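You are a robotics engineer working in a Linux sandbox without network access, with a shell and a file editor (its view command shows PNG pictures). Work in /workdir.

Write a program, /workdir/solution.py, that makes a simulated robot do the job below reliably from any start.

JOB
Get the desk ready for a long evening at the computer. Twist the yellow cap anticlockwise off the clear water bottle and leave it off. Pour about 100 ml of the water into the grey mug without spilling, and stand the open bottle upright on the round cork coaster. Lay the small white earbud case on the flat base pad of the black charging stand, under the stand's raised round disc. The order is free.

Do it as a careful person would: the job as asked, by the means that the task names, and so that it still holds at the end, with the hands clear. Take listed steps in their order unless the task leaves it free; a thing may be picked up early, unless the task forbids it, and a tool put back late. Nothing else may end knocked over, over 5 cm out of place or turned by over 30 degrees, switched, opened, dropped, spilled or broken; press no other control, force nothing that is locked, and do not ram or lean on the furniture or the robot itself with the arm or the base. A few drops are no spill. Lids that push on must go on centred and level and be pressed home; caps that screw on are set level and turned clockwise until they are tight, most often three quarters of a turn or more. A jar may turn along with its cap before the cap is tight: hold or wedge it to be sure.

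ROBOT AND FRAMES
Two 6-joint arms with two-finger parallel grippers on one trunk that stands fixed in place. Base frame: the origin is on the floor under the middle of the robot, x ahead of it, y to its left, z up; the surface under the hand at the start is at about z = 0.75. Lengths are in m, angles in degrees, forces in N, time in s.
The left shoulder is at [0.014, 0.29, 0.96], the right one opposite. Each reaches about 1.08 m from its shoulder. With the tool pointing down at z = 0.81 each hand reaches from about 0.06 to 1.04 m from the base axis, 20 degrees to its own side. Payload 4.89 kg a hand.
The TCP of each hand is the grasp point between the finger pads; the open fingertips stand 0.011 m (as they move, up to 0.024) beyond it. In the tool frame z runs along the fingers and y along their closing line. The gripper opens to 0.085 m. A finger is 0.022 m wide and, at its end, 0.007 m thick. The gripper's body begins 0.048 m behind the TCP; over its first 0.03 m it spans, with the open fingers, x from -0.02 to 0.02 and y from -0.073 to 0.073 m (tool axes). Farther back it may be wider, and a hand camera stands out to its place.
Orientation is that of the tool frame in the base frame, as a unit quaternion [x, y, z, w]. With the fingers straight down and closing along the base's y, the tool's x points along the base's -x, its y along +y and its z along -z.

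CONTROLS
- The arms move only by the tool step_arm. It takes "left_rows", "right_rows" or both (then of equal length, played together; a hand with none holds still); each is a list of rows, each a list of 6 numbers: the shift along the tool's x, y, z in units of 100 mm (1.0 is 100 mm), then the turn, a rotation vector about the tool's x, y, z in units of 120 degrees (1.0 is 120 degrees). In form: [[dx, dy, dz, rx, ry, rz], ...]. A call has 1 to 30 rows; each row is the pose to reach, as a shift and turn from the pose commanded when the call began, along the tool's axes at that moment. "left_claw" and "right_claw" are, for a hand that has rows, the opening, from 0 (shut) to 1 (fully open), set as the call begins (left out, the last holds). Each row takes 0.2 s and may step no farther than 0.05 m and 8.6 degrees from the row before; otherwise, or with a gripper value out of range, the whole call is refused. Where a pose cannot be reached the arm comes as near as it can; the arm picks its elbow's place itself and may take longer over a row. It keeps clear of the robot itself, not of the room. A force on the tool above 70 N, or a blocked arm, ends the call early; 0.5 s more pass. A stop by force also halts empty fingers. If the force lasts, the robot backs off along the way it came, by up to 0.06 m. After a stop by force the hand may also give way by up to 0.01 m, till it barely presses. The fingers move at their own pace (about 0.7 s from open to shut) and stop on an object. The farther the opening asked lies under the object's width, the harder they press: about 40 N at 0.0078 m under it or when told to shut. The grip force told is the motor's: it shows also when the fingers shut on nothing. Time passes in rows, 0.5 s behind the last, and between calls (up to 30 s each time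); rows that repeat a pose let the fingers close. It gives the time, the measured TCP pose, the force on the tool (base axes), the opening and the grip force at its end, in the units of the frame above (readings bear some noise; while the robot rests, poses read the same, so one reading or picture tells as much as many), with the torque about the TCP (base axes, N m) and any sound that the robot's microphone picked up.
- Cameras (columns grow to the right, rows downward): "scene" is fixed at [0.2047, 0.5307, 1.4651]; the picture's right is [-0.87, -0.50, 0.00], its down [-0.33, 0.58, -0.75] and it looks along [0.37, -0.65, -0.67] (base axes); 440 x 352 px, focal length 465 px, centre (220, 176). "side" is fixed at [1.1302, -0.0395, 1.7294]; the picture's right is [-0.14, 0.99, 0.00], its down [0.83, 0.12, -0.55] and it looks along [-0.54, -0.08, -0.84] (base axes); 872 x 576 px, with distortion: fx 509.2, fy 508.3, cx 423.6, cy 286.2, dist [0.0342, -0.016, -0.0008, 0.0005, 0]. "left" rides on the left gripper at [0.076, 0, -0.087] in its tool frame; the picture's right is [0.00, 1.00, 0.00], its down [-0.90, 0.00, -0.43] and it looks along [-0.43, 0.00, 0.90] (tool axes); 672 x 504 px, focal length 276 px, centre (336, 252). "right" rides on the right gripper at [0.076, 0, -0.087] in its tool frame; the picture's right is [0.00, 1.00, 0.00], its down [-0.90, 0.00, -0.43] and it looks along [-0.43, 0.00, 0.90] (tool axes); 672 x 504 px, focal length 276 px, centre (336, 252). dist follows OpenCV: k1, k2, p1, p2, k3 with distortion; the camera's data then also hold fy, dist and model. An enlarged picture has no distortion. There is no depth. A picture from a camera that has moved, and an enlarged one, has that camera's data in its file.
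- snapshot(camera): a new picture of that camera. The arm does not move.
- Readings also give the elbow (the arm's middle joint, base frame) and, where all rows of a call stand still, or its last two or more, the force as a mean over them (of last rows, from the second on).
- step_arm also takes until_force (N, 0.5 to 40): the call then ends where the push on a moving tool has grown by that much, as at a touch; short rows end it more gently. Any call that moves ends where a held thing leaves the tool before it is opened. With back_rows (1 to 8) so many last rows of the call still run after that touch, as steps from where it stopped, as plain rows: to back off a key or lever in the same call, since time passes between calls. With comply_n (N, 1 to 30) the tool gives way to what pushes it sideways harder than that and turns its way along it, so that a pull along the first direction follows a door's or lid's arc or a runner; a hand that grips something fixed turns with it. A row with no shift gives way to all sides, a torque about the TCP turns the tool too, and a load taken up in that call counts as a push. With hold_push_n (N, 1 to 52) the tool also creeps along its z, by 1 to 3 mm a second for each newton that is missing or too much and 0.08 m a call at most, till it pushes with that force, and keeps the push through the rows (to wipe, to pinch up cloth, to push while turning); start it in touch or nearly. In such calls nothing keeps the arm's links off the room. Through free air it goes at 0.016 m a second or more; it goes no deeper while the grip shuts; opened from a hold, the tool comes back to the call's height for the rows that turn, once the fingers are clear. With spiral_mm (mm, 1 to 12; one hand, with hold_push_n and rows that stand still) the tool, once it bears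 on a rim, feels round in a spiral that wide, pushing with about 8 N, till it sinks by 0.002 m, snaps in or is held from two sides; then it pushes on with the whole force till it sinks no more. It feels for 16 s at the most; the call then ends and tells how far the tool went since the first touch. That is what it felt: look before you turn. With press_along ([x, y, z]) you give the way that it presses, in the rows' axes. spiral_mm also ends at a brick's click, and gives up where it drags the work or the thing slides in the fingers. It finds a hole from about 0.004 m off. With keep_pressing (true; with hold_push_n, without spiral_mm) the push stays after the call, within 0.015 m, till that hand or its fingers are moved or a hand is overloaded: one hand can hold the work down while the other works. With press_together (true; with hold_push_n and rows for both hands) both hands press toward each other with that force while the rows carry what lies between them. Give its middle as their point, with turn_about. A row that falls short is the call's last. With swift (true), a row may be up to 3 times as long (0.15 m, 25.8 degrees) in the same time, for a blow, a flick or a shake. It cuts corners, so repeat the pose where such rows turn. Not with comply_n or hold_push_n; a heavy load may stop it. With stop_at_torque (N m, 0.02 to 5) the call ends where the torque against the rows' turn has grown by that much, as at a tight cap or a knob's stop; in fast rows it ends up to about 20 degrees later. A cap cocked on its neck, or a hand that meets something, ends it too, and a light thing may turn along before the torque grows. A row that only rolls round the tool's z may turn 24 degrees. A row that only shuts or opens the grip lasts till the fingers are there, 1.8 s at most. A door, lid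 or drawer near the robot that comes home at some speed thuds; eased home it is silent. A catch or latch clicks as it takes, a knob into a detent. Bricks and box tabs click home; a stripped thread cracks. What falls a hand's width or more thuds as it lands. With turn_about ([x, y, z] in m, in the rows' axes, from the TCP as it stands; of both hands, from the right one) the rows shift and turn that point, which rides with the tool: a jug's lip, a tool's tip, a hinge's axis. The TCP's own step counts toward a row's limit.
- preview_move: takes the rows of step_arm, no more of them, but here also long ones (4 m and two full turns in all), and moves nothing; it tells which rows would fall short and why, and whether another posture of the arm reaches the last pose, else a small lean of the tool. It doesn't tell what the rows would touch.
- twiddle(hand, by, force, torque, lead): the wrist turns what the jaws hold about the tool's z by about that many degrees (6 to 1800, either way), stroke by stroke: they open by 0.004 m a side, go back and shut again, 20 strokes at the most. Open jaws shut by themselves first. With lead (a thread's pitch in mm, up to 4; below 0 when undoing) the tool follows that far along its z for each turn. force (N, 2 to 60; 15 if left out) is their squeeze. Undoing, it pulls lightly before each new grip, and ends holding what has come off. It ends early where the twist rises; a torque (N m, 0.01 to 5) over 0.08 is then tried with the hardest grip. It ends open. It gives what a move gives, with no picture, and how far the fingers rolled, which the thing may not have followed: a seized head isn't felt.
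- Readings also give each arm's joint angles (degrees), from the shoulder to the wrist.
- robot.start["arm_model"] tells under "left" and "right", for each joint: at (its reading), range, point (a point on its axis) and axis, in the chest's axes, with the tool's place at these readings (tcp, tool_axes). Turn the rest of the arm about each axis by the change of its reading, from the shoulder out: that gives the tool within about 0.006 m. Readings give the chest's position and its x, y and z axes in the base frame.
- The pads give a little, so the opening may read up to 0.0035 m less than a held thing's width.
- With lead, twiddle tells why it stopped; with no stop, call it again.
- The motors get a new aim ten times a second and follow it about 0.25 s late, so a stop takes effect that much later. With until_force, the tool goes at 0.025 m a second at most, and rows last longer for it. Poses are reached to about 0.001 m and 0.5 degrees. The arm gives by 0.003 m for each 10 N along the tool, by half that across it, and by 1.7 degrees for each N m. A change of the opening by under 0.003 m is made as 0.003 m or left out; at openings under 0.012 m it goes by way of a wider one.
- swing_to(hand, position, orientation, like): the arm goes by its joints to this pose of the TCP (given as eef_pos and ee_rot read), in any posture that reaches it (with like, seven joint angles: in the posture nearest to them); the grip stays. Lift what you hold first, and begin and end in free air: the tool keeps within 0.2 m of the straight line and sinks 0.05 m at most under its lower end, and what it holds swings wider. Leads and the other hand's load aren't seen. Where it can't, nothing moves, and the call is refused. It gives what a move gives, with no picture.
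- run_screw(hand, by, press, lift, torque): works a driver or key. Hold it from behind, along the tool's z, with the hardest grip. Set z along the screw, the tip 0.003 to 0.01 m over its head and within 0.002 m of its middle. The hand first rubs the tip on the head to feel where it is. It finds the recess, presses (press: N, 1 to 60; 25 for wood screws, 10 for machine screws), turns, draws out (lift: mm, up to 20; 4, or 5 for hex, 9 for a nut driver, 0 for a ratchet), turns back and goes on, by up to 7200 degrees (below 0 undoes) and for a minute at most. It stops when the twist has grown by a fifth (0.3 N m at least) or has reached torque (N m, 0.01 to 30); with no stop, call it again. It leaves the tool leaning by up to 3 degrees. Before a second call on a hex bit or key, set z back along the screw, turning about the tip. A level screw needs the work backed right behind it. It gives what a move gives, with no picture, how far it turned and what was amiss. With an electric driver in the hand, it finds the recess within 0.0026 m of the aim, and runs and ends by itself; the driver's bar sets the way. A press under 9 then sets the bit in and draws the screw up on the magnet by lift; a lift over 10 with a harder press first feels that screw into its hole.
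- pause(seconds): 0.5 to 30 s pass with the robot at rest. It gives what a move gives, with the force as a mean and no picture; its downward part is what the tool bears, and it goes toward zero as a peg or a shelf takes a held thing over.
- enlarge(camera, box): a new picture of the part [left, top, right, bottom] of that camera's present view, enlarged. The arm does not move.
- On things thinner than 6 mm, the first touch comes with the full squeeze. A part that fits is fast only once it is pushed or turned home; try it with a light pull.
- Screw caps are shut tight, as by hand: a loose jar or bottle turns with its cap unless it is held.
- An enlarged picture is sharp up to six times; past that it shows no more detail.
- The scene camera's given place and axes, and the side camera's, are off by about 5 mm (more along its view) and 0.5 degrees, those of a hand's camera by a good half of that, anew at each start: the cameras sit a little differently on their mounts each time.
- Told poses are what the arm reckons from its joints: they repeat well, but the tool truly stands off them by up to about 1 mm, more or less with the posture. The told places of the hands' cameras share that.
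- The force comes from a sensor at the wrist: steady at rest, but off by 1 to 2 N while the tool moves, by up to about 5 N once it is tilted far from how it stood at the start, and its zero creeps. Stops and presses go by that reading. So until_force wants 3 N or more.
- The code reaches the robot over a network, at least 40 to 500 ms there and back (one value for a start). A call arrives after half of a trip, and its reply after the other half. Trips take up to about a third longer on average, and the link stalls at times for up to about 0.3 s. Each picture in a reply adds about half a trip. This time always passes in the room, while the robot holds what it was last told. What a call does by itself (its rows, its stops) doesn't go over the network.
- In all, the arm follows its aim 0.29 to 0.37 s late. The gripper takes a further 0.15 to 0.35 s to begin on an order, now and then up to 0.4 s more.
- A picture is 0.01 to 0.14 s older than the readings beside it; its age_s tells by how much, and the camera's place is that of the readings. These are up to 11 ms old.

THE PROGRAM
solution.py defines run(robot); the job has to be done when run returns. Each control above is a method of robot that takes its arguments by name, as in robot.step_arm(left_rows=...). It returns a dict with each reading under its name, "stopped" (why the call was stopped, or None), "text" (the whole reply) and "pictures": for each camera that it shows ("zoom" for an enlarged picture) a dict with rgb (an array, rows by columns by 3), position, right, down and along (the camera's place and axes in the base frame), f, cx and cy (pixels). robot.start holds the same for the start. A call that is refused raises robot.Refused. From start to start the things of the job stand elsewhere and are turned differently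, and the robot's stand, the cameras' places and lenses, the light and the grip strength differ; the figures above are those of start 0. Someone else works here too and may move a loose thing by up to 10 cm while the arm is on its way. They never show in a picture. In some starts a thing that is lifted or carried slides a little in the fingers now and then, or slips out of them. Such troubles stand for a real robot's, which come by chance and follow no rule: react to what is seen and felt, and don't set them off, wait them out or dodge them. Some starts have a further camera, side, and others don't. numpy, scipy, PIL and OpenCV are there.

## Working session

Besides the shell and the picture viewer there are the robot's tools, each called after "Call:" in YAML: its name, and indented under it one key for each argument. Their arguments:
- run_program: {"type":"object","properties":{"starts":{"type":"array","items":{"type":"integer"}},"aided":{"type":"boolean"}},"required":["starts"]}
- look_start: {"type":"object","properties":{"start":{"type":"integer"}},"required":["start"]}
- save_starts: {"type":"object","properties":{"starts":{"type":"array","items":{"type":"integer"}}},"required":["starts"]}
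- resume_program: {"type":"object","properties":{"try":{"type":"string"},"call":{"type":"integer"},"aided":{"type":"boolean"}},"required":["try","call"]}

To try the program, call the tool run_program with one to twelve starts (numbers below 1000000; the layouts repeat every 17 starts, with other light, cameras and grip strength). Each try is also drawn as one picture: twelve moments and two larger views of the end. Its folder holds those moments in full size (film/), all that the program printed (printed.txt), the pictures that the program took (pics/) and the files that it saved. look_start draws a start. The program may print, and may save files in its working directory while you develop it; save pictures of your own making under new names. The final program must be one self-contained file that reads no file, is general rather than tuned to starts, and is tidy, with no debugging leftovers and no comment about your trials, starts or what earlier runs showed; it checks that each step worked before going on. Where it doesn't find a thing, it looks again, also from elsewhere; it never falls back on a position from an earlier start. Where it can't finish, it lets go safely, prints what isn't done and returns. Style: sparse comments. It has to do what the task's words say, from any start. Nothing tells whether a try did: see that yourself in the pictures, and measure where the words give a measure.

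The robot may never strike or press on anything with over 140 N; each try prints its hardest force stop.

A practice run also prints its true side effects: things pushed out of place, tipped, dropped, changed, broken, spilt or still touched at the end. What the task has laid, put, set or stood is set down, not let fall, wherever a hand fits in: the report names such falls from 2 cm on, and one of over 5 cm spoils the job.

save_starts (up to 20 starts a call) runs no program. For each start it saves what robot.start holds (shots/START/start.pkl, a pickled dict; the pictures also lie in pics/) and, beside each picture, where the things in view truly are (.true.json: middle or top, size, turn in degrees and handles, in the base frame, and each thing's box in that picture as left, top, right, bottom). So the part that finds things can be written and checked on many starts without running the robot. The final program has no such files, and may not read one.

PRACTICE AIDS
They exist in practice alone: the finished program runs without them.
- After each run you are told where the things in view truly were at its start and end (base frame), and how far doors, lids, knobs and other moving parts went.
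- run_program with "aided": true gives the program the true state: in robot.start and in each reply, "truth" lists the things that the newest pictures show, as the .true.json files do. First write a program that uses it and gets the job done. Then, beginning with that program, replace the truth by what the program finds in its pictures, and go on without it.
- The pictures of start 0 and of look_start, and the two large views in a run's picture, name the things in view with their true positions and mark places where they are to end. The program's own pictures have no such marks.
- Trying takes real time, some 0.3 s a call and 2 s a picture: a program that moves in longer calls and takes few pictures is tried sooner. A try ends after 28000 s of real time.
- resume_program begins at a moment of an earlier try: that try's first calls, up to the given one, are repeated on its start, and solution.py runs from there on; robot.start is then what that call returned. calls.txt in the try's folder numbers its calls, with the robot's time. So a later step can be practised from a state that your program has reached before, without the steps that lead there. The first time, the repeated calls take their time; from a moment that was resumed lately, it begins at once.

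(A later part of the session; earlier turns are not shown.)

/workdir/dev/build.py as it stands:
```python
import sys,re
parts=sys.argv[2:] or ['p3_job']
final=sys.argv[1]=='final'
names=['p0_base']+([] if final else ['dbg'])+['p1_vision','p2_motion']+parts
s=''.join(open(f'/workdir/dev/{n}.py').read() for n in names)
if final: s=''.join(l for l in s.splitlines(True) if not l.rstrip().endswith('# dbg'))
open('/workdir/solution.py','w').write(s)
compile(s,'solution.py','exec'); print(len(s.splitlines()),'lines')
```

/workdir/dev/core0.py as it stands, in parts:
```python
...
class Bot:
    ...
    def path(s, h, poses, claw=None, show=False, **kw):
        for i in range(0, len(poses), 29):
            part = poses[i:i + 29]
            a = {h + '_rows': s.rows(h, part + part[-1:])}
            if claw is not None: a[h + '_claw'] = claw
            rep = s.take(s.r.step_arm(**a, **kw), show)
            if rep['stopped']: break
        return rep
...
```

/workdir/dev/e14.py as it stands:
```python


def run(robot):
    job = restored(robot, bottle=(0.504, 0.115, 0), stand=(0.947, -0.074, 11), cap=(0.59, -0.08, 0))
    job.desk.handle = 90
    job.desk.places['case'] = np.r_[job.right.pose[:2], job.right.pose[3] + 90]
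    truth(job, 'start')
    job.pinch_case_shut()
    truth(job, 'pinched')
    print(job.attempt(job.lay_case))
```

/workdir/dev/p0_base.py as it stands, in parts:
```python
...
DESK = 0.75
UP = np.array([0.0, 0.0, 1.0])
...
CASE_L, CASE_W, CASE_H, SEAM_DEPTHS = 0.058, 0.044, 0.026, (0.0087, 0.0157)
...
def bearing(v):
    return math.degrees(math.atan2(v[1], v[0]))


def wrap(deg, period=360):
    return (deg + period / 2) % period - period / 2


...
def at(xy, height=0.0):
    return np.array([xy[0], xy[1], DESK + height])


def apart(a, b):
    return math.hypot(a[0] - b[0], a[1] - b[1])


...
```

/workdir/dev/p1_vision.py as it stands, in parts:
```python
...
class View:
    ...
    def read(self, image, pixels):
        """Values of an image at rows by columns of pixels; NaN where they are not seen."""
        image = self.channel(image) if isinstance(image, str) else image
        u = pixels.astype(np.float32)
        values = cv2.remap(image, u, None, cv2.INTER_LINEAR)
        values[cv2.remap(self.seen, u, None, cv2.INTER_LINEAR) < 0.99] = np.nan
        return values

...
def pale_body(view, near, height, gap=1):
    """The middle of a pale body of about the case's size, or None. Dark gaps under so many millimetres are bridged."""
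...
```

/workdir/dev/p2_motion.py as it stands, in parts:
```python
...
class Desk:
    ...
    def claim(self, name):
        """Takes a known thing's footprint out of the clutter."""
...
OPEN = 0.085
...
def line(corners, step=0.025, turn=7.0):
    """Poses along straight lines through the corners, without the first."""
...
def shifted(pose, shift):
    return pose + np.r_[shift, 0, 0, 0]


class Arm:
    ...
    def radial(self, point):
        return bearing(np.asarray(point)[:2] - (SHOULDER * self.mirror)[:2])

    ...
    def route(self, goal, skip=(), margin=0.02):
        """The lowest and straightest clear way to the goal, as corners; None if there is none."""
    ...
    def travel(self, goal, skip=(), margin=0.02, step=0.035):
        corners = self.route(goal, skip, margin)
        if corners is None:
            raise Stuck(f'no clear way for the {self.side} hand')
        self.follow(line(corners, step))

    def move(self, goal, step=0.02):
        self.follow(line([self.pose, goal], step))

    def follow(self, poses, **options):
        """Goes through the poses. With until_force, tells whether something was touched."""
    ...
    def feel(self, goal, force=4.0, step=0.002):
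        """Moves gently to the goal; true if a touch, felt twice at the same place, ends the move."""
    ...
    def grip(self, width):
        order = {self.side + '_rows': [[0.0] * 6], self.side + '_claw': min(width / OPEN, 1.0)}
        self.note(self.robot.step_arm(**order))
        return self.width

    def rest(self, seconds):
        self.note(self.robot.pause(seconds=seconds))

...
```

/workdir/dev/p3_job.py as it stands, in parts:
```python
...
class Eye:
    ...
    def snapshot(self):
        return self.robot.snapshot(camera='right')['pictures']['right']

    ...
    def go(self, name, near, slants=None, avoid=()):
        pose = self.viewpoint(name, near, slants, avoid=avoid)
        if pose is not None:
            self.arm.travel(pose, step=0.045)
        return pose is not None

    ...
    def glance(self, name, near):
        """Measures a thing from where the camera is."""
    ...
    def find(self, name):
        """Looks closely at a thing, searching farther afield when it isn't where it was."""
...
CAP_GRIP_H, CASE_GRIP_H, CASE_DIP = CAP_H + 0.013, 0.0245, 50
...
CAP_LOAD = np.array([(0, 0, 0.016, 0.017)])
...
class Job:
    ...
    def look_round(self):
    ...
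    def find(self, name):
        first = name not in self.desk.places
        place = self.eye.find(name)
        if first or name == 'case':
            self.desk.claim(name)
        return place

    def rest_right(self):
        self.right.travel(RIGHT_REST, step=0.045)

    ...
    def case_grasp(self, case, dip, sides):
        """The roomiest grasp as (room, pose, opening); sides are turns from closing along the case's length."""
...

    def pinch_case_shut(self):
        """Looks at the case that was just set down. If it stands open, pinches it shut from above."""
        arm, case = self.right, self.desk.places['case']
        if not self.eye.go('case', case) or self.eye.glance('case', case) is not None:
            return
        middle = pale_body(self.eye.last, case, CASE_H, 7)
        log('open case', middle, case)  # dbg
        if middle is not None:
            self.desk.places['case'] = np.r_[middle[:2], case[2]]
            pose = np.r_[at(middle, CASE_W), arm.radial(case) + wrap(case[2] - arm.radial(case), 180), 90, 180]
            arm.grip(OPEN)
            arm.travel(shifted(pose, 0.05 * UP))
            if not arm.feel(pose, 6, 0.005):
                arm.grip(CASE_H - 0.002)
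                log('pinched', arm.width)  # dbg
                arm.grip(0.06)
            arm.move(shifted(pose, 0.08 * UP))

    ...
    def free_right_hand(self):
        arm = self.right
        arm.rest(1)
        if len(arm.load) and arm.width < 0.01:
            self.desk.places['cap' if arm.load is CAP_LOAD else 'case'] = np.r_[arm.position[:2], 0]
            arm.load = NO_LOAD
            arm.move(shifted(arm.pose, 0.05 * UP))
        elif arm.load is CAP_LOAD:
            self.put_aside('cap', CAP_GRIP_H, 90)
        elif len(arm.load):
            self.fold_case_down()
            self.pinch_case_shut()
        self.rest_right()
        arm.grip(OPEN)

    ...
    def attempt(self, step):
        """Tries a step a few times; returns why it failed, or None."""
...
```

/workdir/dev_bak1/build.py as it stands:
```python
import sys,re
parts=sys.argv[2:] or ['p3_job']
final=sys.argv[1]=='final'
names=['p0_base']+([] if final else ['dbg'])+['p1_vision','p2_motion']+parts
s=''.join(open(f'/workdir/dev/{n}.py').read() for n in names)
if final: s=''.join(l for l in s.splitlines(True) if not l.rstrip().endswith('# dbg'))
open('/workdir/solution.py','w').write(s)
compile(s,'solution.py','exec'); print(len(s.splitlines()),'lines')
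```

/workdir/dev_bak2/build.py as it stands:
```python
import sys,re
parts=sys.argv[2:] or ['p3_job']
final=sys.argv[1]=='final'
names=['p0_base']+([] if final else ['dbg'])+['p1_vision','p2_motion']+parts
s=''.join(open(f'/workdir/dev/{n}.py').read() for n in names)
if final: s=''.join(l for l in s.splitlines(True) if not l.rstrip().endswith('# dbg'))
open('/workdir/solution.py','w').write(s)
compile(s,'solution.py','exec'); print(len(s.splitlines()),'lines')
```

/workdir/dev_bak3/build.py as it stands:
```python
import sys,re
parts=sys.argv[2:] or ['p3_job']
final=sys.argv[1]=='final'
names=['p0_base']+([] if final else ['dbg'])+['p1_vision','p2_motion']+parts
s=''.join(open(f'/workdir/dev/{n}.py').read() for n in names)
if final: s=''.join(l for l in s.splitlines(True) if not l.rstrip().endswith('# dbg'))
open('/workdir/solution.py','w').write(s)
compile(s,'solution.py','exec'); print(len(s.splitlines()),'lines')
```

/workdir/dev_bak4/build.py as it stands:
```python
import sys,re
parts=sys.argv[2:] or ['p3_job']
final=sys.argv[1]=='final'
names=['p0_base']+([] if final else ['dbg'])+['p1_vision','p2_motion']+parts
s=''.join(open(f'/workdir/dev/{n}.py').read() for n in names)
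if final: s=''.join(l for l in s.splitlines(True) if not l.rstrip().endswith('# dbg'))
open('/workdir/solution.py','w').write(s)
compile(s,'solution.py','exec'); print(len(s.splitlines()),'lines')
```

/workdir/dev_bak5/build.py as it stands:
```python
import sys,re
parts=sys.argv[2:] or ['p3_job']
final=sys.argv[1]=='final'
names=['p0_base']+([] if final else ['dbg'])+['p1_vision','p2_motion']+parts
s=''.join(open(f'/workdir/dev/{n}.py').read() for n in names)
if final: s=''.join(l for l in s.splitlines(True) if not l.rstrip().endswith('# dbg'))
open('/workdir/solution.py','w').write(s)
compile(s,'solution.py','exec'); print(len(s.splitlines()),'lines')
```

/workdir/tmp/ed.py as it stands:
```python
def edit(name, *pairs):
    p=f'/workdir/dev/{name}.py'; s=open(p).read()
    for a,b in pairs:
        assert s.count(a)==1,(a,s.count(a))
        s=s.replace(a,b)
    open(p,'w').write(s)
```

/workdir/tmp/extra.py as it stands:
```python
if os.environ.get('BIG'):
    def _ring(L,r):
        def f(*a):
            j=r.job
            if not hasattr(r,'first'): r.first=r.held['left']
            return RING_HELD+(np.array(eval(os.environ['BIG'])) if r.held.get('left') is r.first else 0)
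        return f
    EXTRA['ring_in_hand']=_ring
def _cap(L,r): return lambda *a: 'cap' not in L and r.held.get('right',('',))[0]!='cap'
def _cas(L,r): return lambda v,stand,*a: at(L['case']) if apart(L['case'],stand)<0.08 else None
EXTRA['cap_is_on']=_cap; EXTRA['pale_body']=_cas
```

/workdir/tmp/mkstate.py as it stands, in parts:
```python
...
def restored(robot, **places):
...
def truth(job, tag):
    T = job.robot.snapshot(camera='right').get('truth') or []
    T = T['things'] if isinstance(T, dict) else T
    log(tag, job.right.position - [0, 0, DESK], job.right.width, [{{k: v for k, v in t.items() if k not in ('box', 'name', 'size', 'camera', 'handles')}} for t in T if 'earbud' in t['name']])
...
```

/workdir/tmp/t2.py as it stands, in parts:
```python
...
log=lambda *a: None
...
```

View /workdir/tmp/a.png

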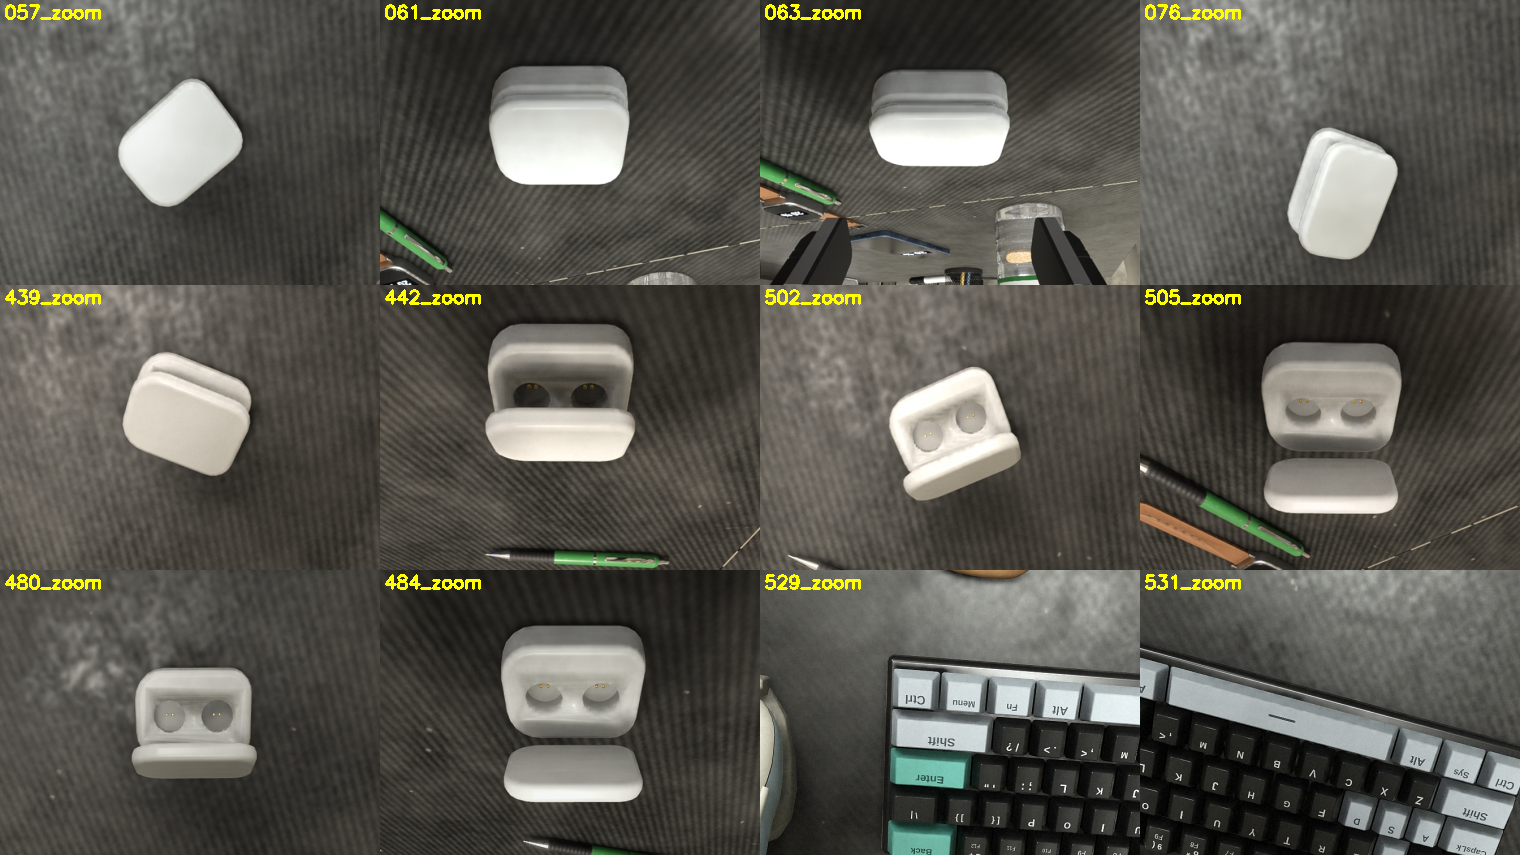

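```bash
cd /workdir && cat tmp/ed.py && for p in "0 116" "6 83" "10 69" "12 89"; do set -- $p; awk -v t=$2 '$2>t-2 && $2<t+1.2' runs/031_start$1/calls.txt | tr '\n' ';'; echo; done
python3 - <<'E'
import sys; sys.path.insert(0,'/workdir/tmp')
from ed import edit
edit('p3_job',
('''    def take_case(self):
        """Ends with the case held aslant, lid up. One that lies on its lid is first stood on its edge."""
        for _ in range(8):
            case = self.find('case')
            room, pose, opening = self.case_grasp(case, CASE_DIP, (0, 180))
            log('slanted grasp', room, pose)  # dbg
            if self.eye.look == 'case on edge':
''','''    def press_lid(self, case):
        """Presses lightly on a lid that may stand ajar, giving way along its arc."""
        arm = self.right
        above = np.r_[at(case, CASE_H + 0.065), arm.radial(case), 90, 180]
        arm.grip(0)
        arm.travel(above)
        with suppress(Stuck):
            arm.follow(line([above, shifted(above, -0.06 * UP)], 0.003), until_force=10, comply_n=2)
        log('pressed', arm.position - above[:3], arm.force)  # dbg
        arm.move(above)

    def take_case(self):
        """Ends with the case held aslant, lid up. One that lies on its lid is first stood on its edge."""
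        last = None
        for _ in range(8):
            case = self.find('case')
            missed, last = last is not None and apart(case, last) < 0.003, case
            room, pose, opening = self.case_grasp(case, CASE_DIP, (0, 180))
            log('slanted grasp', room, pose)  # dbg
            if missed:
                self.press_lid(case)
                last = None
            elif self.eye.look == 'case on edge':
'''))
E
cat > dev/e16.py <<'E'


def run(robot):
    job = restored(robot, case=None)
    job.desk.places['case'] = np.r_[job.right.pose[:2], job.right.pose[3] + 90]
    truth(job, 'start')
    job.rest_right()
    job.find('stand')
    press = job.press_lid

    def logged(case):
        press(case)
        truth(job, 'after press')
    job.press_lid = logged
    job.pinch_case_shut()
    print(job.attempt(job.lay_case))
    truth(job, 'end')
E
python3 tmp/mkstate.py 031_start0 && python3 dev/build.py dev p3_job st e16
```

```text
def edit(name, *pairs):
    p=f'/workdir/dev/{name}.py'; s=open(p).read()
    for a,b in pairs:
        assert s.count(a)==1,(a,s.count(a))
        s=s.replace(a,b)
    open(p,'w').write(s)
52 114.2 s snapshot;53 116.2 s pause;
45 81.1 s step_arm;46 81.3 s snapshot;47 82.6 s pause;
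35 67.1 s step_arm;36 67.4 s snapshot;37 68.9 s pause;
51 87.6 s step_arm;52 87.8 s snapshot;53 89.0 s pause;
{'bottle': [0.49000000000000016, -0.04199999999999937, 0.0], 'mug': [0.5880000000000003, -0.37999999999999967, 0.0], 'coaster': [0.5060000000000002, 0.11800000000000077, 0.0], 'case': [0.6280000000000003, -0.24999999999999956, 15.0]}
1611 lines
```

Call:
resume_program:
  try: "031_start0"
  call: 53
  aided: true

```text
start 0: the program crashed; ended at 121 s after 2 calls; force stops 0; side effects: none; picture: runs/033_start0/film.png
truly, at the start (base frame, m): water bottle middle [0.492, -0.046, 0.856], turned -132.0 degrees; mug middle [0.587, -0.364, 0.797], turned 90.0 degrees; coaster top [0.504, 0.116, 0.756], turned 124.0 degrees; earbud case middle [0.627, -0.252, 0.758], turned -160.0 degrees; charging stand base pad top [0.947, -0.074, 0.767], turned -79.0 degrees; lid middle [0.492, -0.046, 0.96], turned -132.0 degrees; coaster middle [0.504, 0.116, 0.753], turned 124.0 degrees
truly, at the end (base frame, m): water bottle middle [0.492, -0.046, 0.856], turned -132.0 degrees; mug middle [0.587, -0.364, 0.797], turned 90.0 degrees; coaster top [0.504, 0.116, 0.756], turned 124.0 degrees; earbud case middle [0.582, -0.17, 0.758], turned 117.0 degrees; charging stand base pad top [0.947, -0.074, 0.767], turned -79.0 degrees; lid middle [0.492, -0.046, 0.96], turned -132.0 degrees
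truly, parts that move: system key slides from 0 (shut) to 4 (open) mm: -0 at the start, -0 to -0 on the way, -0 at the end; alt key slides from 0 (shut) to 4 (open) mm: -0 at the start, -0 to -0 on the way, -0 at the end; control key slides from 0 (shut) to 4 (open) mm: -0 at the start, -0 to -0 on the way, -0 at the end; shift key slides from 0 (shut) to 4 (open) mm: -0 at the start, -0 to -0 on the way, -0 at the end; letter z key slides from 0 (shut) to 4 (open) mm: -0 at the start, -0 to -0 on the way, -0 at the end; letter x key slides from 0 (shut) to 4 (open) mm: -0 at the start, -0 to -0 on the way, -0 at the end; earbud case lid turns from 0 (shut) to 105 (open) degrees: -0 at the start, -0 to 67.9 on the way, 67.9 at the end; letter c key slides from 0 (shut) to 4 (open) mm: -0 at the start, -0 to -0 on the way, -0 at the end
Traceback (most recent call last):
  File "solution.py", line 1602, in run
    job.find('stand')
    ~~~~~~~~^^^^^^^^^
  File "solution.py", line 1016, in find
    place = self.eye.find(name)
  File "solution.py", line 935, in find
    for guess, slants in self.guesses(name):
                         ~~~~~~~~~~~~^^^^^^
  File "solution.py", line 930, in guesses
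    ranked = zip_longest(*(candidates(self.views, look)[:3] for look in self.looks(name)))
  File "solution.py", line 930, in <genexpr>
    ranked = zip_longest(*(candidates(self.views, look)[:3] for look in self.looks(name)))
                           ~~~~~~~~~~^^^^^^^^^^^^^^^^^^
  File "solution.py", line 319, in candidates
    found = np.array([p for view in views for p in spot(view, name)]).reshape(-1, 4)
                                                   ~~~~^^^^^^^^^^^^
  File "solution.py", line 312, in spot
    places = search(view, channel, outline(16), height, inside, outside, area, yaws,
  File "solution.py", line 225, in search
    flat = view.sample(channel, points)
           ^^^^^^^^^^^
AttributeError: 'NoneType' object has no attribute 'sample'
```

```bash
cd /workdir && cat > dev/e16.py <<'E'


def truth(job, tag):
    T = job.robot.snapshot(camera='right').get('truth') or []
    T = T['things'] if isinstance(T, dict) else T
    b = [t for t in T if t['name'] == 'earbud case']; l = [t for t in T if t['name'] == 'earbud case lid']
    print('T', tag, 'tcp', job.right.position.round(3), 'tilt', b and b[0].get('tilt', 0), b and b[0]['centre'], 'lid', l and l[0]['now'])


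def run(robot):
    job = Job(robot); r = job.right
    r.pose = np.r_[r.position, bearing(r.axes[:, 1]) - 90, math.degrees(math.asin(min(-r.axes[2, 2], 1))), 180]
    case = np.r_[r.pose[:2], r.pose[3] + 90]
    truth(job, 'start')
    r.move(shifted(r.pose, 0.1 * UP)); job.rest_right()
    job.look_round()
    job.desk.places['case'] = case; job.desk.claim('case')
    press = job.press_lid

    def logged(case):
        press(case)
        truth(job, 'after press')
    job.press_lid = logged
    job.pinch_case_shut()
    print(job.attempt(job.lay_case))
    truth(job, 'end')
E
python3 dev/build.py dev p3_job e16
```

```text
1595 lines
```

Call:
resume_program:
  try: "031_start0"
  call: 53
  aided: true

```text
start 0: the program crashed; ended at 149 s after 15 calls; force stops 0; side effects: none; picture: runs/034_start0/film.png
truly, at the start (base frame, m): water bottle middle [0.492, -0.046, 0.856], turned -132.0 degrees; mug middle [0.587, -0.364, 0.797], turned 90.0 degrees; coaster top [0.504, 0.116, 0.756], turned 124.0 degrees; earbud case middle [0.627, -0.252, 0.758], turned -160.0 degrees; charging stand base pad top [0.947, -0.074, 0.767], turned -79.0 degrees; lid middle [0.492, -0.046, 0.96], turned -132.0 degrees; coaster middle [0.504, 0.116, 0.753], turned 124.0 degrees
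truly, at the end (base frame, m): water bottle middle [0.492, -0.046, 0.856], turned -132.0 degrees; mug middle [0.587, -0.364, 0.797], turned 90.0 degrees; coaster top [0.504, 0.116, 0.756], turned 124.0 degrees; earbud case middle [0.582, -0.17, 0.758], turned 117.0 degrees; charging stand base pad top [0.947, -0.074, 0.767], turned -79.0 degrees; lid middle [0.492, -0.046, 0.96], turned -132.0 degrees; earbud case lid middle [0.566, -0.178, 0.789], turned to 67.9 degrees (shut 0.0, open 105.0)
truly, parts that move: earbud case lid turns from 0 (shut) to 105 (open) degrees: 67.9 at the start, 67.9 to 67.9 on the way, 67.9 at the end; long watch strap turns from -20 (shut) to 75 (open) degrees: 0.8 at the start, 0.8 to 0.8 on the way, 0.8 at the end; buckle watch strap turns from -20 (shut) to 75 (open) degrees: 0.9 at the start, 0.9 to 0.9 on the way, 0.9 at the end; control key slides from 0 (shut) to 4 (open) mm: -0 at the start, -0 to -0 on the way, -0 at the end; system key slides from 0 (shut) to 4 (open) mm: -0 at the start, -0 to -0 on the way, -0 at the end; alt key slides from 0 (shut) to 4 (open) mm: -0 at the start, -0 to -0 on the way, -0 at the end; shift key slides from 0 (shut) to 4 (open) mm: -0 at the start, -0 to -0 on the way, -0 at the end; letter z key slides from 0 (shut) to 4 (open) mm: -0 at the start, -0 to -0 on the way, -0 at the end
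T start tcp [ 0.6  -0.16  0.92] tilt 0 [0.582, -0.17, 0.758] lid 67.9
Traceback (most recent call last):
  File "solution.py", line 1585, in run
    job.look_round()
    ~~~~~~~~~~~~~~^^
  File "solution.py", line 1002, in look_round
    eye.survey()
    ~~~~~~~~~~^^
  File "solution.py", line 860, in survey
    self.mount, self.tint = calibrate(pictures + [self.robot.start['pictures']['right']]), desk_tint(pictures)
                                                  ~~~~~~~~~~~~~~~~~~~~~~~~~~~~^^^^^^^^^
KeyError: 'right'
```

Call:
resume_program:
  try: "032_start6"
  call: 56
  aided: true

```text
start 6: the program crashed; ended at 127 s after 15 calls; force stops 0; side effects: none; picture: runs/035_start6/film.png
truly, at the start (base frame, m): water bottle middle [0.589, 0.065, 0.856], turned 127.0 degrees; mug middle [0.525, -0.376, 0.797], turned -83.0 degrees; coaster top [0.587, 0.314, 0.756], turned -167.0 degrees; earbud case middle [0.625, -0.135, 0.758], turned 46.0 degrees; charging stand base pad top [0.997, -0.024, 0.767], turned -79.0 degrees; lid middle [0.589, 0.065, 0.96], turned 127.0 degrees; coaster middle [0.587, 0.314, 0.753], turned -167.0 degrees; earbud case lid middle [0.625, -0.135, 0.771], turned to -0.0 degrees (shut 0.0, open 105.0)
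truly, at the end (base frame, m): water bottle middle [0.589, 0.065, 0.856], turned 127.0 degrees; mug middle [0.525, -0.376, 0.797], turned -83.0 degrees; coaster top [0.587, 0.314, 0.756], turned -167.0 degrees; earbud case middle [0.618, -0.107, 0.758], turned 9.0 degrees; charging stand base pad top [0.997, -0.024, 0.767], turned -79.0 degrees; lid middle [0.589, 0.065, 0.96], turned 127.0 degrees; earbud case lid middle [0.617, -0.102, 0.781], turned to 30.1 degrees (shut 0.0, open 105.0)
truly, parts that move: earbud case lid turns from 0 (shut) to 105 (open) degrees: -0 at the start, -0 to 30.1 on the way, 30.1 at the end; alt key slides from 0 (shut) to 4 (open) mm: -0 at the start, -0 to -0 on the way, -0 at the end; space bar slides from 0 (shut) to 4 (open) mm: -0 at the start, -0 to -0 on the way, -0 at the end; system key slides from 0 (shut) to 4 (open) mm: -0 at the start, -0 to -0 on the way, -0 at the end; letter c key slides from 0 (shut) to 4 (open) mm: -0 at the start, -0 to -0 on the way, -0 at the end; letter x key slides from 0 (shut) to 4 (open) mm: -0 at the start, -0 to -0 on the way, -0 at the end; letter v key slides from 0 (shut) to 4 (open) mm: -0 at the start, -0 to -0 on the way, -0 at the end; control key slides from 0 (shut) to 4 (open) mm: -0 at the start, -0 to -0 on the way, -0 at the end
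T start tcp [ 0.599 -0.126  0.896] tilt 0 [0.618, -0.107, 0.758] lid 30.1
Traceback (most recent call last):
  File "solution.py", line 1585, in run
    job.look_round()
    ~~~~~~~~~~~~~~^^
  File "solution.py", line 1002, in look_round
    eye.survey()
    ~~~~~~~~~~^^
  File "solution.py", line 860, in survey
    self.mount, self.tint = calibrate(pictures + [self.robot.start['pictures']['right']]), desk_tint(pictures)
                                                  ~~~~~~~~~~~~~~~~~~~~~~~~~~~~^^^^^^^^^
KeyError: 'right'
```

```bash
cd /workdir && sed -i "s/^    job = Job(robot); r = job.right/    job = Job(robot); r = job.right\n    robot.start['pictures']['right'] = job.eye.snapshot()/" dev/e16.py && python3 dev/build.py dev p3_job e16
```

```text
1596 lines
```

Call:
resume_program:
  try: "031_start0"
  call: 53
  aided: true

```text
start 0: the program ran to its end; ended at 299 s after 85 calls; force stops 0; side effects: none; picture: runs/036_start0/film.png
truly, at the start (base frame, m): water bottle middle [0.492, -0.046, 0.856], turned -132.0 degrees; mug middle [0.587, -0.364, 0.797], turned 90.0 degrees; coaster top [0.504, 0.116, 0.756], turned 124.0 degrees; earbud case middle [0.627, -0.252, 0.758], turned -160.0 degrees; charging stand base pad top [0.947, -0.074, 0.767], turned -79.0 degrees; lid middle [0.492, -0.046, 0.96], turned -132.0 degrees; coaster middle [0.504, 0.116, 0.753], turned 124.0 degrees
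truly, at the end (base frame, m): water bottle middle [0.492, -0.046, 0.856], turned -132.0 degrees; mug middle [0.587, -0.364, 0.797], turned 90.0 degrees; coaster top [0.504, 0.116, 0.756], turned 124.0 degrees; earbud case middle [0.951, -0.072, 0.775], turned 101.0 degrees; charging stand base pad top [0.947, -0.074, 0.767], turned -79.0 degrees; phone charging disc middle [0.947, -0.045, 0.881], turned to -0.0 degrees (shut 0.0, open 73.0); control key middle [0.809, -0.198, 0.776], slid to -0.0 (shut 0.0, open 0.004); shift key middle [0.827, -0.208, 0.776], slid to -0.0 (shut 0.0, open 0.004); system key middle [0.808, -0.221, 0.776], slid to -0.0 (shut 0.0, open 0.004); caps lock key middle [0.847, -0.204, 0.777], slid to -0.0 (shut 0.0, open 0.004); tab key middle [0.866, -0.202, 0.778], slid to -0.0 (shut 0.0, open 0.004); alt key middle [0.807, -0.245, 0.776], slid to -0.0 (shut 0.0, open 0.004); letter z key middle [0.826, -0.239, 0.776], slid to -0.0 (shut 0.0, open 0.004); letter a key middle [0.845, -0.23, 0.777], slid to -0.0 (shut 0.0, open 0.004); escape key middle [0.885, -0.198, 0.779], slid to -0.0 (shut 0.0, open 0.004); letter q key middle [0.865, -0.226, 0.778], slid to -0.0 (shut 0.0, open 0.004)
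truly, parts that move: earbud case lid turns from 0 (shut) to 105 (open) degrees: 67.9 at the start, 67.9 to 76.1 on the way, 70.6 at the end; long watch strap turns from -20 (shut) to 75 (open) degrees: 0.8 at the start, 0.8 to 0.8 on the way, 0.8 at the end; buckle watch strap turns from -20 (shut) to 75 (open) degrees: 0.9 at the start, 0.9 to 0.9 on the way, 0.9 at the end; control key slides from 0 (shut) to 4 (open) mm: -0 at the start, -0 to -0 on the way, -0 at the end; system key slides from 0 (shut) to 4 (open) mm: -0 at the start, -0 to -0 on the way, -0 at the end; alt key slides from 0 (shut) to 4 (open) mm: -0 at the start, -0 to -0 on the way, -0 at the end; shift key slides from 0 (shut) to 4 (open) mm: -0 at the start, -0 to -0 on the way, -0 at the end; letter z key slides from 0 (shut) to 4 (open) mm: -0 at the start, -0 to -0 on the way, -0 at the end
T start tcp [ 0.6  -0.16  0.92] tilt 0 [0.582, -0.17, 0.758] lid 67.9
None
T end tcp [ 0.774 -0.141  1.024] tilt 0 [0.951, -0.072, 0.775] lid []
```

Call:
resume_program:
  try: "032_start6"
  call: 56
  aided: true

```text
start 6: the program ran to its end; ended at 290 s after 107 calls; force stops 0; side effects: none; picture: runs/037_start6/film.png
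truly, at the start (base frame, m): water bottle middle [0.589, 0.065, 0.856], turned 127.0 degrees; mug middle [0.525, -0.376, 0.797], turned -83.0 degrees; coaster top [0.587, 0.314, 0.756], turned -167.0 degrees; earbud case middle [0.625, -0.135, 0.758], turned 46.0 degrees; charging stand base pad top [0.997, -0.024, 0.767], turned -79.0 degrees; lid middle [0.589, 0.065, 0.96], turned 127.0 degrees; coaster middle [0.587, 0.314, 0.753], turned -167.0 degrees; earbud case lid middle [0.625, -0.135, 0.771], turned to -0.0 degrees (shut 0.0, open 105.0)
truly, at the end (base frame, m): water bottle middle [0.589, 0.065, 0.856], turned 127.0 degrees; mug middle [0.525, -0.376, 0.797], turned -83.0 degrees; coaster top [0.587, 0.314, 0.756], turned -167.0 degrees; earbud case middle [0.999, -0.026, 0.775], turned -79.0 degrees; charging stand base pad top [0.997, -0.024, 0.767], turned -79.0 degrees; phone charging disc middle [0.997, 0.005, 0.881], turned to -0.0 degrees (shut 0.0, open 73.0); control key middle [0.859, -0.148, 0.776], slid to -0.0 (shut 0.0, open 0.004); shift key middle [0.877, -0.158, 0.776], slid to -0.0 (shut 0.0, open 0.004); system key middle [0.858, -0.171, 0.776], slid to -0.0 (shut 0.0, open 0.004); caps lock key middle [0.897, -0.154, 0.777], slid to -0.0 (shut 0.0, open 0.004); tab key middle [0.916, -0.152, 0.778], slid to -0.0 (shut 0.0, open 0.004); alt key middle [0.857, -0.195, 0.776], slid to -0.0 (shut 0.0, open 0.004); letter z key middle [0.876, -0.189, 0.776], slid to -0.0 (shut 0.0, open 0.004); letter a key middle [0.895, -0.18, 0.777], slid to -0.0 (shut 0.0, open 0.004); escape key middle [0.935, -0.148, 0.779], slid to -0.0 (shut 0.0, open 0.004); letter q key middle [0.915, -0.176, 0.778], slid to -0.0 (shut 0.0, open 0.004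)
truly, parts that move: earbud case lid turns from 0 (shut) to 105 (open) degrees: -0 at the start, -0 to 30.1 on the way, -0 at the end; long watch strap turns from -20 (shut) to 75 (open) degrees: 0.8 at the start, 0.8 to 0.8 on the way, 0.8 at the end; buckle watch strap turns from -20 (shut) to 75 (open) degrees: 0.9 at the start, 0.9 to 0.9 on the way, 0.9 at the end; control key slides from 0 (shut) to 4 (open) mm: -0 at the start, -0 to -0 on the way, -0 at the end; system key slides from 0 (shut) to 4 (open) mm: -0 at the start, -0 to -0 on the way, -0 at the end; alt key slides from 0 (shut) to 4 (open) mm: -0 at the start, -0 to -0 on the way, -0 at the end; shift key slides from 0 (shut) to 4 (open) mm: -0 at the start, -0 to -0 on the way, -0 at the end; space bar slides from 0 (shut) to 4 (open) mm: -0 at the start, -0 to -0 on the way, -0 at the end
T start tcp [ 0.599 -0.126  0.896] tilt 0 [0.618, -0.107, 0.758] lid 30.1
T after press tcp [ 0.616 -0.107  0.841] tilt 0 [0.618, -0.107, 0.758] lid -0.0
None
T end tcp [ 0.824 -0.099  1.022] tilt 0 [0.999, -0.026, 0.775] lid []
```

```bash
cd /workdir && grep -E '^(pressed|stopped)' runs/037_start6/log.txt | cut -c1-260 | head -5; python3 - <<'E'
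import sys; sys.path.insert(0,'/workdir/tmp')
from ed import edit
edit('p3_job',
('''        last = None
        for _ in range(8):
            case = self.find('case')
            missed, last = last is not None and apart(case, last) < 0.003, case
            room, pose, opening = self.case_grasp(case, CASE_DIP, (0, 180))
            log('slanted grasp', room, pose)  # dbg
            if missed:
                self.press_lid(case)
                last = None
''','''        for tries in range(10):
            case = self.find('case')
            room, pose, opening = self.case_grasp(case, CASE_DIP, (0, 180))
            log('slanted grasp', room, pose)  # dbg
            if self.maybe_ajar and tries < 3:
                self.maybe_ajar = not self.press_lid(case)
'''),
('''        """Presses lightly on a lid that may stand ajar, giving way along its arc."""
''','''        """Presses lightly on the lid, giving way along its arc. True if the fingertips got as low as a shut lid."""
'''),
('''        log('pressed', arm.position - above[:3], arm.force)  # dbg
        arm.move(above)
''','''        log('pressed', arm.position - at(case), arm.force)  # dbg
        shut = arm.position[2] < DESK + CASE_H + 0.029
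        arm.move(above)
        return shut
'''),
('''        self.pouring = self.ring = self.aimed = None
''','''        self.pouring = self.ring = self.aimed = None
        self.maybe_ajar = False
'''),
('''        arm.rest(1)
        if len(arm.load) and''','''        arm.rest(1)
        self.maybe_ajar |= len(arm.load) > 0 and arm.load is not CAP_LOAD
        if len(arm.load) and'''))
E
python3 - <<'E'
p='/workdir/dev/e16.py'; s=open(p).read()
s=s.replace("""        press(case)
        truth(job, 'after press')
""","""        ok = press(case)
        truth(job, f'after press {ok}')
        return ok
    job.maybe_ajar = True
""")
open(p,'w').write(s)
E
python3 dev/build.py dev p3_job e16
```

```text
stopped right stopped in row 17 (right hand): the force on the tool changed by as much as was asked; the commanded pose now lies on the row's line, as far along as the tool got [  0.6168  -0.1062   0.7989  29.3712  90.     180.    ] [  0.6167  -0.1067   0.781 
pressed [ 0.0001  0.0005 -0.0421] [-0.3 -0.3  1.6]
stopped right stopped in row 6 (right hand): the force on the tool changed by as much as was asked; the commanded pose now lies on the row's line, as far along as the tool got [  0.9939  -0.0263   0.7958  11.4487  50.     180.    ] [  0.9942  -0.0262   0.7835 
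stopped right stopped in row 4 (right hand): the force on the tool changed by as much as was asked; the commanded pose now lies on the row's line, as far along as the tool got [  0.9936  -0.0263   0.7958  11.4487  50.     180.    ] [  0.9942  -0.0262   0.7835 
1599 lines
```

Call:
resume_program:
  try: "031_start0"
  call: 53
  aided: true

```text
start 0: the program ran to its end; ended at 246 s after 65 calls; force stops 0; side effects: none; picture: runs/038_start0/film.png
truly, at the start (base frame, m): water bottle middle [0.492, -0.046, 0.856], turned -132.0 degrees; mug middle [0.587, -0.364, 0.797], turned 90.0 degrees; coaster top [0.504, 0.116, 0.756], turned 124.0 degrees; earbud case middle [0.627, -0.252, 0.758], turned -160.0 degrees; charging stand base pad top [0.947, -0.074, 0.767], turned -79.0 degrees; lid middle [0.492, -0.046, 0.96], turned -132.0 degrees; coaster middle [0.504, 0.116, 0.753], turned 124.0 degrees
truly, at the end (base frame, m): water bottle middle [0.492, -0.046, 0.856], turned -132.0 degrees; mug middle [0.587, -0.364, 0.797], turned 90.0 degrees; coaster top [0.504, 0.116, 0.756], turned 124.0 degrees; earbud case middle [0.949, -0.073, 0.775], turned 102.0 degrees; charging stand base pad top [0.947, -0.074, 0.767], turned -79.0 degrees; phone charging disc middle [0.947, -0.045, 0.881], turned to -0.0 degrees (shut 0.0, open 73.0); control key middle [0.809, -0.198, 0.776], slid to -0.0 (shut 0.0, open 0.004); shift key middle [0.827, -0.208, 0.776], slid to -0.0 (shut 0.0, open 0.004); system key middle [0.808, -0.221, 0.776], slid to -0.0 (shut 0.0, open 0.004); caps lock key middle [0.847, -0.204, 0.777], slid to -0.0 (shut 0.0, open 0.004); tab key middle [0.866, -0.202, 0.778], slid to -0.0 (shut 0.0, open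 0.004); alt key middle [0.807, -0.245, 0.776], slid to -0.0 (shut 0.0, open 0.004); letter z key middle [0.826, -0.239, 0.776], slid to -0.0 (shut 0.0, open 0.004); letter a key middle [0.845, -0.23, 0.777], slid to -0.0 (shut 0.0, open 0.004); escape key middle [0.885, -0.198, 0.779], slid to -0.0 (shut 0.0, open 0.004); long watch strap middle [0.727, -0.15, 0.752], turned to 0.8 degrees (shut -20.0, open 75.0)
truly, parts that move: earbud case lid turns from 0 (shut) to 105 (open) degrees: 67.9 at the start, -0 to 67.9 on the way, -0 at the end; long watch strap turns from -20 (shut) to 75 (open) degrees: 0.8 at the start, 0.8 to 0.8 on the way, 0.8 at the end; buckle watch strap turns from -20 (shut) to 75 (open) degrees: 0.9 at the start, 0.9 to 0.9 on the way, 0.9 at the end; control key slides from 0 (shut) to 4 (open) mm: -0 at the start, -0 to -0 on the way, -0 at the end; system key slides from 0 (shut) to 4 (open) mm: -0 at the start, -0 to -0 on the way, -0 at the end; alt key slides from 0 (shut) to 4 (open) mm: -0 at the start, -0 to -0 on the way, -0 at the end; shift key slides from 0 (shut) to 4 (open) mm: -0 at the start, -0 to -0 on the way, -0 at the end; letter z key slides from 0 (shut) to 4 (open) mm: -0 at the start, -0 to -0 on the way, -0 at the end
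T start tcp [ 0.6  -0.16  0.92] tilt 0 [0.582, -0.17, 0.758] lid 67.9
T after press True tcp [ 0.577 -0.172  0.84 ] tilt 0 [0.578, -0.171, 0.758] lid -0.0
None
T end tcp [ 0.773 -0.141  1.023] tilt 0 [0.949, -0.073, 0.775] lid []
```

Call:
resume_program:
  try: "031_start10"
  call: 37
  aided: true

```text
start 10: the program ran to its end; ended at 204 s after 76 calls; force stops 0; side effects: none; picture: runs/039_start10/film.png
truly, at the start (base frame, m): water bottle middle [0.62, 0.202, 0.856], turned -35.0 degrees; mug middle [0.59, -0.459, 0.797], turned -10.0 degrees; coaster top [0.536, 0.055, 0.756], turned -99.0 degrees; earbud case middle [0.582, -0.249, 0.758], turned -97.0 degrees; charging stand base pad top [0.997, -0.074, 0.767], turned -79.0 degrees; lid middle [0.62, 0.202, 0.96], turned -35.0 degrees; coaster middle [0.536, 0.055, 0.753], turned -99.0 degrees; desk lamp middle [0.696, 0.492, 0.955], turned 85.0 degrees; earbud case lid middle [0.582, -0.249, 0.771], turned to -0.0 degrees (shut 0.0, open 105.0); blue phone middle [0.772, 0.105, 0.754], turned 11.0 degrees
truly, at the end (base frame, m): water bottle middle [0.62, 0.202, 0.856], turned -35.0 degrees; mug middle [0.59, -0.459, 0.797], turned -10.0 degrees; coaster top [0.536, 0.055, 0.756], turned -99.0 degrees; earbud case middle [1.0, -0.074, 0.775], turned -78.0 degrees; charging stand base pad top [0.997, -0.074, 0.767], turned -79.0 degrees; phone charging disc middle [0.997, -0.045, 0.881], turned to -0.0 degrees (shut 0.0, open 73.0); control key middle [0.859, -0.198, 0.776], slid to -0.0 (shut 0.0, open 0.004); shift key middle [0.877, -0.208, 0.776], slid to -0.0 (shut 0.0, open 0.004); system key middle [0.858, -0.222, 0.776], slid to -0.0 (shut 0.0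, open 0.004); caps lock key middle [0.897, -0.204, 0.777], slid to -0.0 (shut 0.0, open 0.004); tab key middle [0.916, -0.203, 0.778], slid to -0.0 (shut 0.0, open 0.004); letter z key middle [0.876, -0.239, 0.776], slid to -0.0 (shut 0.0, open 0.004); alt key middle [0.857, -0.245, 0.776], slid to -0.0 (shut 0.0, open 0.004); letter a key middle [0.895, -0.23, 0.777], slid to -0.0 (shut 0.0, open 0.004); escape key middle [0.935, -0.199, 0.779], slid to -0.0 (shut 0.0, open 0.004); long watch strap middle [0.777, -0.15, 0.752], turned to 0.8 degrees (shut -20.0, open 75.0)
truly, parts that move: earbud case lid turns from 0 (shut) to 105 (open) degrees: -0 at the start, -0 to 66.6 on the way, 0 at the end; system key slides from 0 (shut) to 4 (open) mm: -0 at the start, -0 to -0 on the way, -0 at the end; alt key slides from 0 (shut) to 4 (open) mm: -0 at the start, -0 to -0 on the way, -0 at the end; control key slides from 0 (shut) to 4 (open) mm: -0 at the start, -0 to -0 on the way, -0 at the end; letter z key slides from 0 (shut) to 4 (open) mm: -0 at the start, -0 to -0 on the way, -0 at the end; shift key slides from 0 (shut) to 4 (open) mm: -0 at the start, -0 to -0 on the way, -0 at the end; letter x key slides from 0 (shut) to 4 (open) mm: -0 at the start, -0 to -0 on the way, -0 at the end; long watch strap turns from -20 (shut) to 75 (open) degrees: 0.8 at the start, 0.8 to 0.8 on the way, 0.8 at the end
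T start tcp [ 0.581 -0.24   0.92 ] tilt 0 [0.605, -0.231, 0.758] lid 66.6
T after press False tcp [ 0.606 -0.231  0.841] tilt 0 [0.615, -0.227, 0.758] lid -0.0
T after press True tcp [ 0.615 -0.227  0.84 ] tilt 0 [0.615, -0.227, 0.758] lid -0.0
None
T end tcp [ 0.825 -0.139  1.023] tilt 0 [1.0, -0.074, 0.775] lid []
```

```bash
cd /workdir && python3 - <<'E'
import sys; sys.path.insert(0,'/workdir/tmp')
from ed import edit
edit('p3_job',
('''        arm.grip(0)
        arm.travel(above)
        with suppress(Stuck):
            arm.follow(line([above, shifted(above, -0.06 * UP)], 0.003), until_force=10, comply_n=2)
''','''        way = line([above, shifted(above, -0.05 * UP)], 0.003)
        arm.grip(0)
        if arm.room(way, ('top', 'case')).min() < 0.003 or arm.route(above) is None:
            return False
        arm.travel(above)
        with suppress(Stuck):
            arm.follow(way, until_force=10, comply_n=2)
'''))
E
python3 dev/build.py dev p3_job e16; grep -h pressed runs/03[89]*/log.txt
```

```text
1602 lines
pressed [ 0.0005 -0.0002  0.0483] [-0.1 -0.8  1.8]
pressed [0.0006 0.0007 0.0728] [-0.3 -0.2  2.5]
pressed [0.0004 0.0005 0.0493] [ 0.6 -0.5  2.1]
```

Call:
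resume_program:
  try: "031_start6"
  call: 47
  aided: true

```text
start 6: the program ran to its end; ended at 184 s after 59 calls; force stops 0; side effects: none; picture: runs/040_start6/film.png
truly, at the start (base frame, m): water bottle middle [0.589, 0.065, 0.856], turned 127.0 degrees; mug middle [0.525, -0.376, 0.797], turned -83.0 degrees; coaster top [0.587, 0.314, 0.756], turned -167.0 degrees; earbud case middle [0.625, -0.135, 0.758], turned 46.0 degrees; charging stand base pad top [0.997, -0.024, 0.767], turned -79.0 degrees; lid middle [0.589, 0.065, 0.96], turned 127.0 degrees; coaster middle [0.587, 0.314, 0.753], turned -167.0 degrees; earbud case lid middle [0.625, -0.135, 0.771], turned to -0.0 degrees (shut 0.0, open 105.0)
truly, at the end (base frame, m): water bottle middle [0.589, 0.065, 0.856], turned 127.0 degrees; mug middle [0.525, -0.376, 0.797], turned -83.0 degrees; coaster top [0.587, 0.314, 0.756], turned -167.0 degrees; earbud case middle [1.0, -0.025, 0.775], turned 101.0 degrees; charging stand base pad top [0.997, -0.024, 0.767], turned -79.0 degrees; phone charging disc middle [0.997, 0.005, 0.881], turned to -0.0 degrees (shut 0.0, open 73.0); control key middle [0.859, -0.148, 0.776], slid to -0.0 (shut 0.0, open 0.004); shift key middle [0.877, -0.158, 0.776], slid to -0.0 (shut 0.0, open 0.004); system key middle [0.858, -0.171, 0.776], slid to -0.0 (shut 0.0, open 0.004); caps lock key middle [0.897, -0.154, 0.777], slid to -0.0 (shut 0.0, open 0.004); tab key middle [0.916, -0.152, 0.778], slid to -0.0 (shut 0.0, open 0.004); alt key middle [0.857, -0.195, 0.776], slid to -0.0 (shut 0.0, open 0.004); letter z key middle [0.876, -0.189, 0.776], slid to -0.0 (shut 0.0, open 0.004); letter a key middle [0.895, -0.18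, 0.777], slid to -0.0 (shut 0.0, open 0.004); escape key middle [0.935, -0.148, 0.779], slid to -0.0 (shut 0.0, open 0.004); letter q key middle [0.915, -0.176, 0.778], slid to -0.0 (shut 0.0, open 0.004)
truly, parts that move: earbud case lid turns from 0 (shut) to 105 (open) degrees: -0 at the start, -0 to 59.1 on the way, 0 at the end; alt key slides from 0 (shut) to 4 (open) mm: -0 at the start, -0 to -0 on the way, -0 at the end; space bar slides from 0 (shut) to 4 (open) mm: -0 at the start, -0 to -0 on the way, -0 at the end; system key slides from 0 (shut) to 4 (open) mm: -0 at the start, -0 to -0 on the way, -0 at the end; letter c key slides from 0 (shut) to 4 (open) mm: -0 at the start, -0 to -0 on the way, -0 at the end; letter x key slides from 0 (shut) to 4 (open) mm: -0 at the start, -0 to -0 on the way, -0 at the end; letter v key slides from 0 (shut) to 4 (open) mm: -0 at the start, -0 to -0 on the way, -0 at the end; control key slides from 0 (shut) to 4 (open) mm: -0 at the start, -0 to -0 on the way, -0 at the end
T start tcp [ 0.56 -0.12  0.92] tilt 0 [0.549, -0.129, 0.758] lid 59.1
T after press True tcp [ 0.544 -0.133  0.841] tilt 0 [0.533, -0.14, 0.758] lid -0.0
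None
T end tcp [ 0.823 -0.098  1.023] tilt 0 [1.0, -0.025, 0.775] lid []
```

Call:
resume_program:
  try: "031_start12"
  call: 53
  aided: true

```text
start 12: the program ran to its end; ended at 550 s after 274 calls; force stops 0; side effects: none; picture: runs/041_start12/film.png
truly, at the start (base frame, m): water bottle middle [0.576, 0.076, 0.856], turned -8.0 degrees; mug middle [0.683, -0.239, 0.797], turned -3.0 degrees; coaster top [0.573, 0.302, 0.756], turned -73.0 degrees; earbud case middle [0.645, -0.034, 0.758], turned -177.0 degrees; charging stand base pad top [0.997, -0.024, 0.767], turned -79.0 degrees; lid middle [0.576, 0.076, 0.96], turned -8.0 degrees; earbud case lid middle [0.645, -0.034, 0.771], turned to -0.0 degrees (shut 0.0, open 105.0); pen middle [0.733, -0.1, 0.755], turned -88.0 degrees; long watch strap middle [0.777, -0.1, 0.752], turned to 0.8 degrees (shut -20.0, open 75.0); smart watch middle [0.775, -0.035, 0.755], turned 2.0 degrees; coaster middle [0.573, 0.302, 0.753], turned -73.0 degrees; red usb stick middle [0.765, -0.326, 0.754], turned 45.0 degrees
truly, at the end (base frame, m): water bottle middle [0.576, 0.076, 0.856], turned -8.0 degrees; mug middle [0.683, -0.239, 0.797], turned -3.0 degrees; coaster top [0.573, 0.302, 0.756], turned -73.0 degrees; earbud case middle [0.603, -0.084, 0.758], turned -60.0 degrees; charging stand base pad top [0.997, -0.024, 0.767], turned -79.0 degrees
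truly, parts that move: earbud case lid turns from 0 (shut) to 105 (open) degrees: -0 at the start, -0 to 54.4 on the way, 53.8 at the end; long watch strap turns from -20 (shut) to 75 (open) degrees: 0.8 at the start, 0.8 to 0.8 on the way, 0.8 at the end; alt key slides from 0 (shut) to 4 (open) mm: -0 at the start, -0 to -0 on the way, -0 at the end; space bar slides from 0 (shut) to 4 (open) mm: -0 at the start, -0 to -0 on the way, -0 at the end; system key slides from 0 (shut) to 4 (open) mm: -0 at the start, -0 to -0 on the way, -0 at the end; letter c key slides from 0 (shut) to 4 (open) mm: -0 at the start, -0 to -0 on the way, -0 at the end; letter x key slides from 0 (shut) to 4 (open) mm: -0 at the start, -0 to -0 on the way, -0 at the end; letter v key slides from 0 (shut) to 4 (open) mm: -0 at the start, -0 to -0 on the way, -0 at the end
T start tcp [ 0.581 -0.1    0.92 ] tilt 0 [0.603, -0.084, 0.758] lid 53.8
the case was not found
T end tcp [ 0.451 -0.423  1.202] tilt 0 [0.603, -0.084, 0.758] lid []
```

```bash
cd /workdir && grep -E '^(open case|pinched|glance case|trouble|pressed)' runs/041_start12/log.txt | head -8 | cut -c1-200; python3 - <<'E'
import sys; sys.path.insert(0,'/workdir/tmp')
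from ed import edit
s=open('/workdir/dev/p3_job.py').read()
a=s.index('    def pinch_case_shut(self):'); b=s.index('    def press_lid(self, case):')
old=s[a:b]
edit('p3_job',(old,'''    def pinch_case(self, case):
        """Pinches a case that stands open on its edges."""
        arm = self.right
        pose = np.r_[at(case, CASE_W), arm.radial(case) + wrap(case[2] - arm.radial(case), 180), 90, 180]
        arm.grip(OPEN)
        arm.travel(shifted(pose, 0.05 * UP))
        if not arm.feel(pose, 6, 0.005):
            arm.grip(CASE_H - 0.002)
            log('pinched', arm.width)  # dbg
            arm.grip(0.06)
        arm.move(shifted(pose, 0.08 * UP))

'''),
('''    def take_case(self):
''','''    def shut_case(self):
        """Looks at the case that was just set down, and shuts it if it stands open."""
        for remedy in (self.pinch_case, self.press_lid, self.press_lid):
            case = self.desk.places['case']
            if not self.eye.go('case', case) or self.eye.glance('case', case) is not None:
                return
            middle = pale_body(self.eye.last, case, CASE_H, 7)
            log('open case', middle, case)  # dbg
            if middle is None:
                return
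            case = self.desk.places['case'] = np.r_[middle[:2], case[2]]
            remedy(case)

    def take_case(self):
'''),
('''            self.pinch_case_shut()
''','''            self.shut_case()
'''))
E
sed -i 's/pinch_case_shut/shut_case/' dev/e16.py dev/e15.py dev/e14.py; python3 dev/build.py dev p3_job e16; grep -n pinch tmp/extra.py tmp/fake.py
```

```text
glance case [ 0.5806 -0.1004] [  0.6003  -0.0867 -60.252 ] case
glance case [ 0.5806 -0.1004] None
glance case (np.float64(0.6031000000000002), np.float64(-0.08539999999999986)) None
glance case (np.float64(0.6151000000000002), np.float64(-0.07489999999999986)) None
glance case [ 0.5806 -0.1004] None
glance case [ 0.604 -0.086] None
glance case [ 0.88  -0.158] None
glance case [ 0.872 -0.158] None
1609 lines
```

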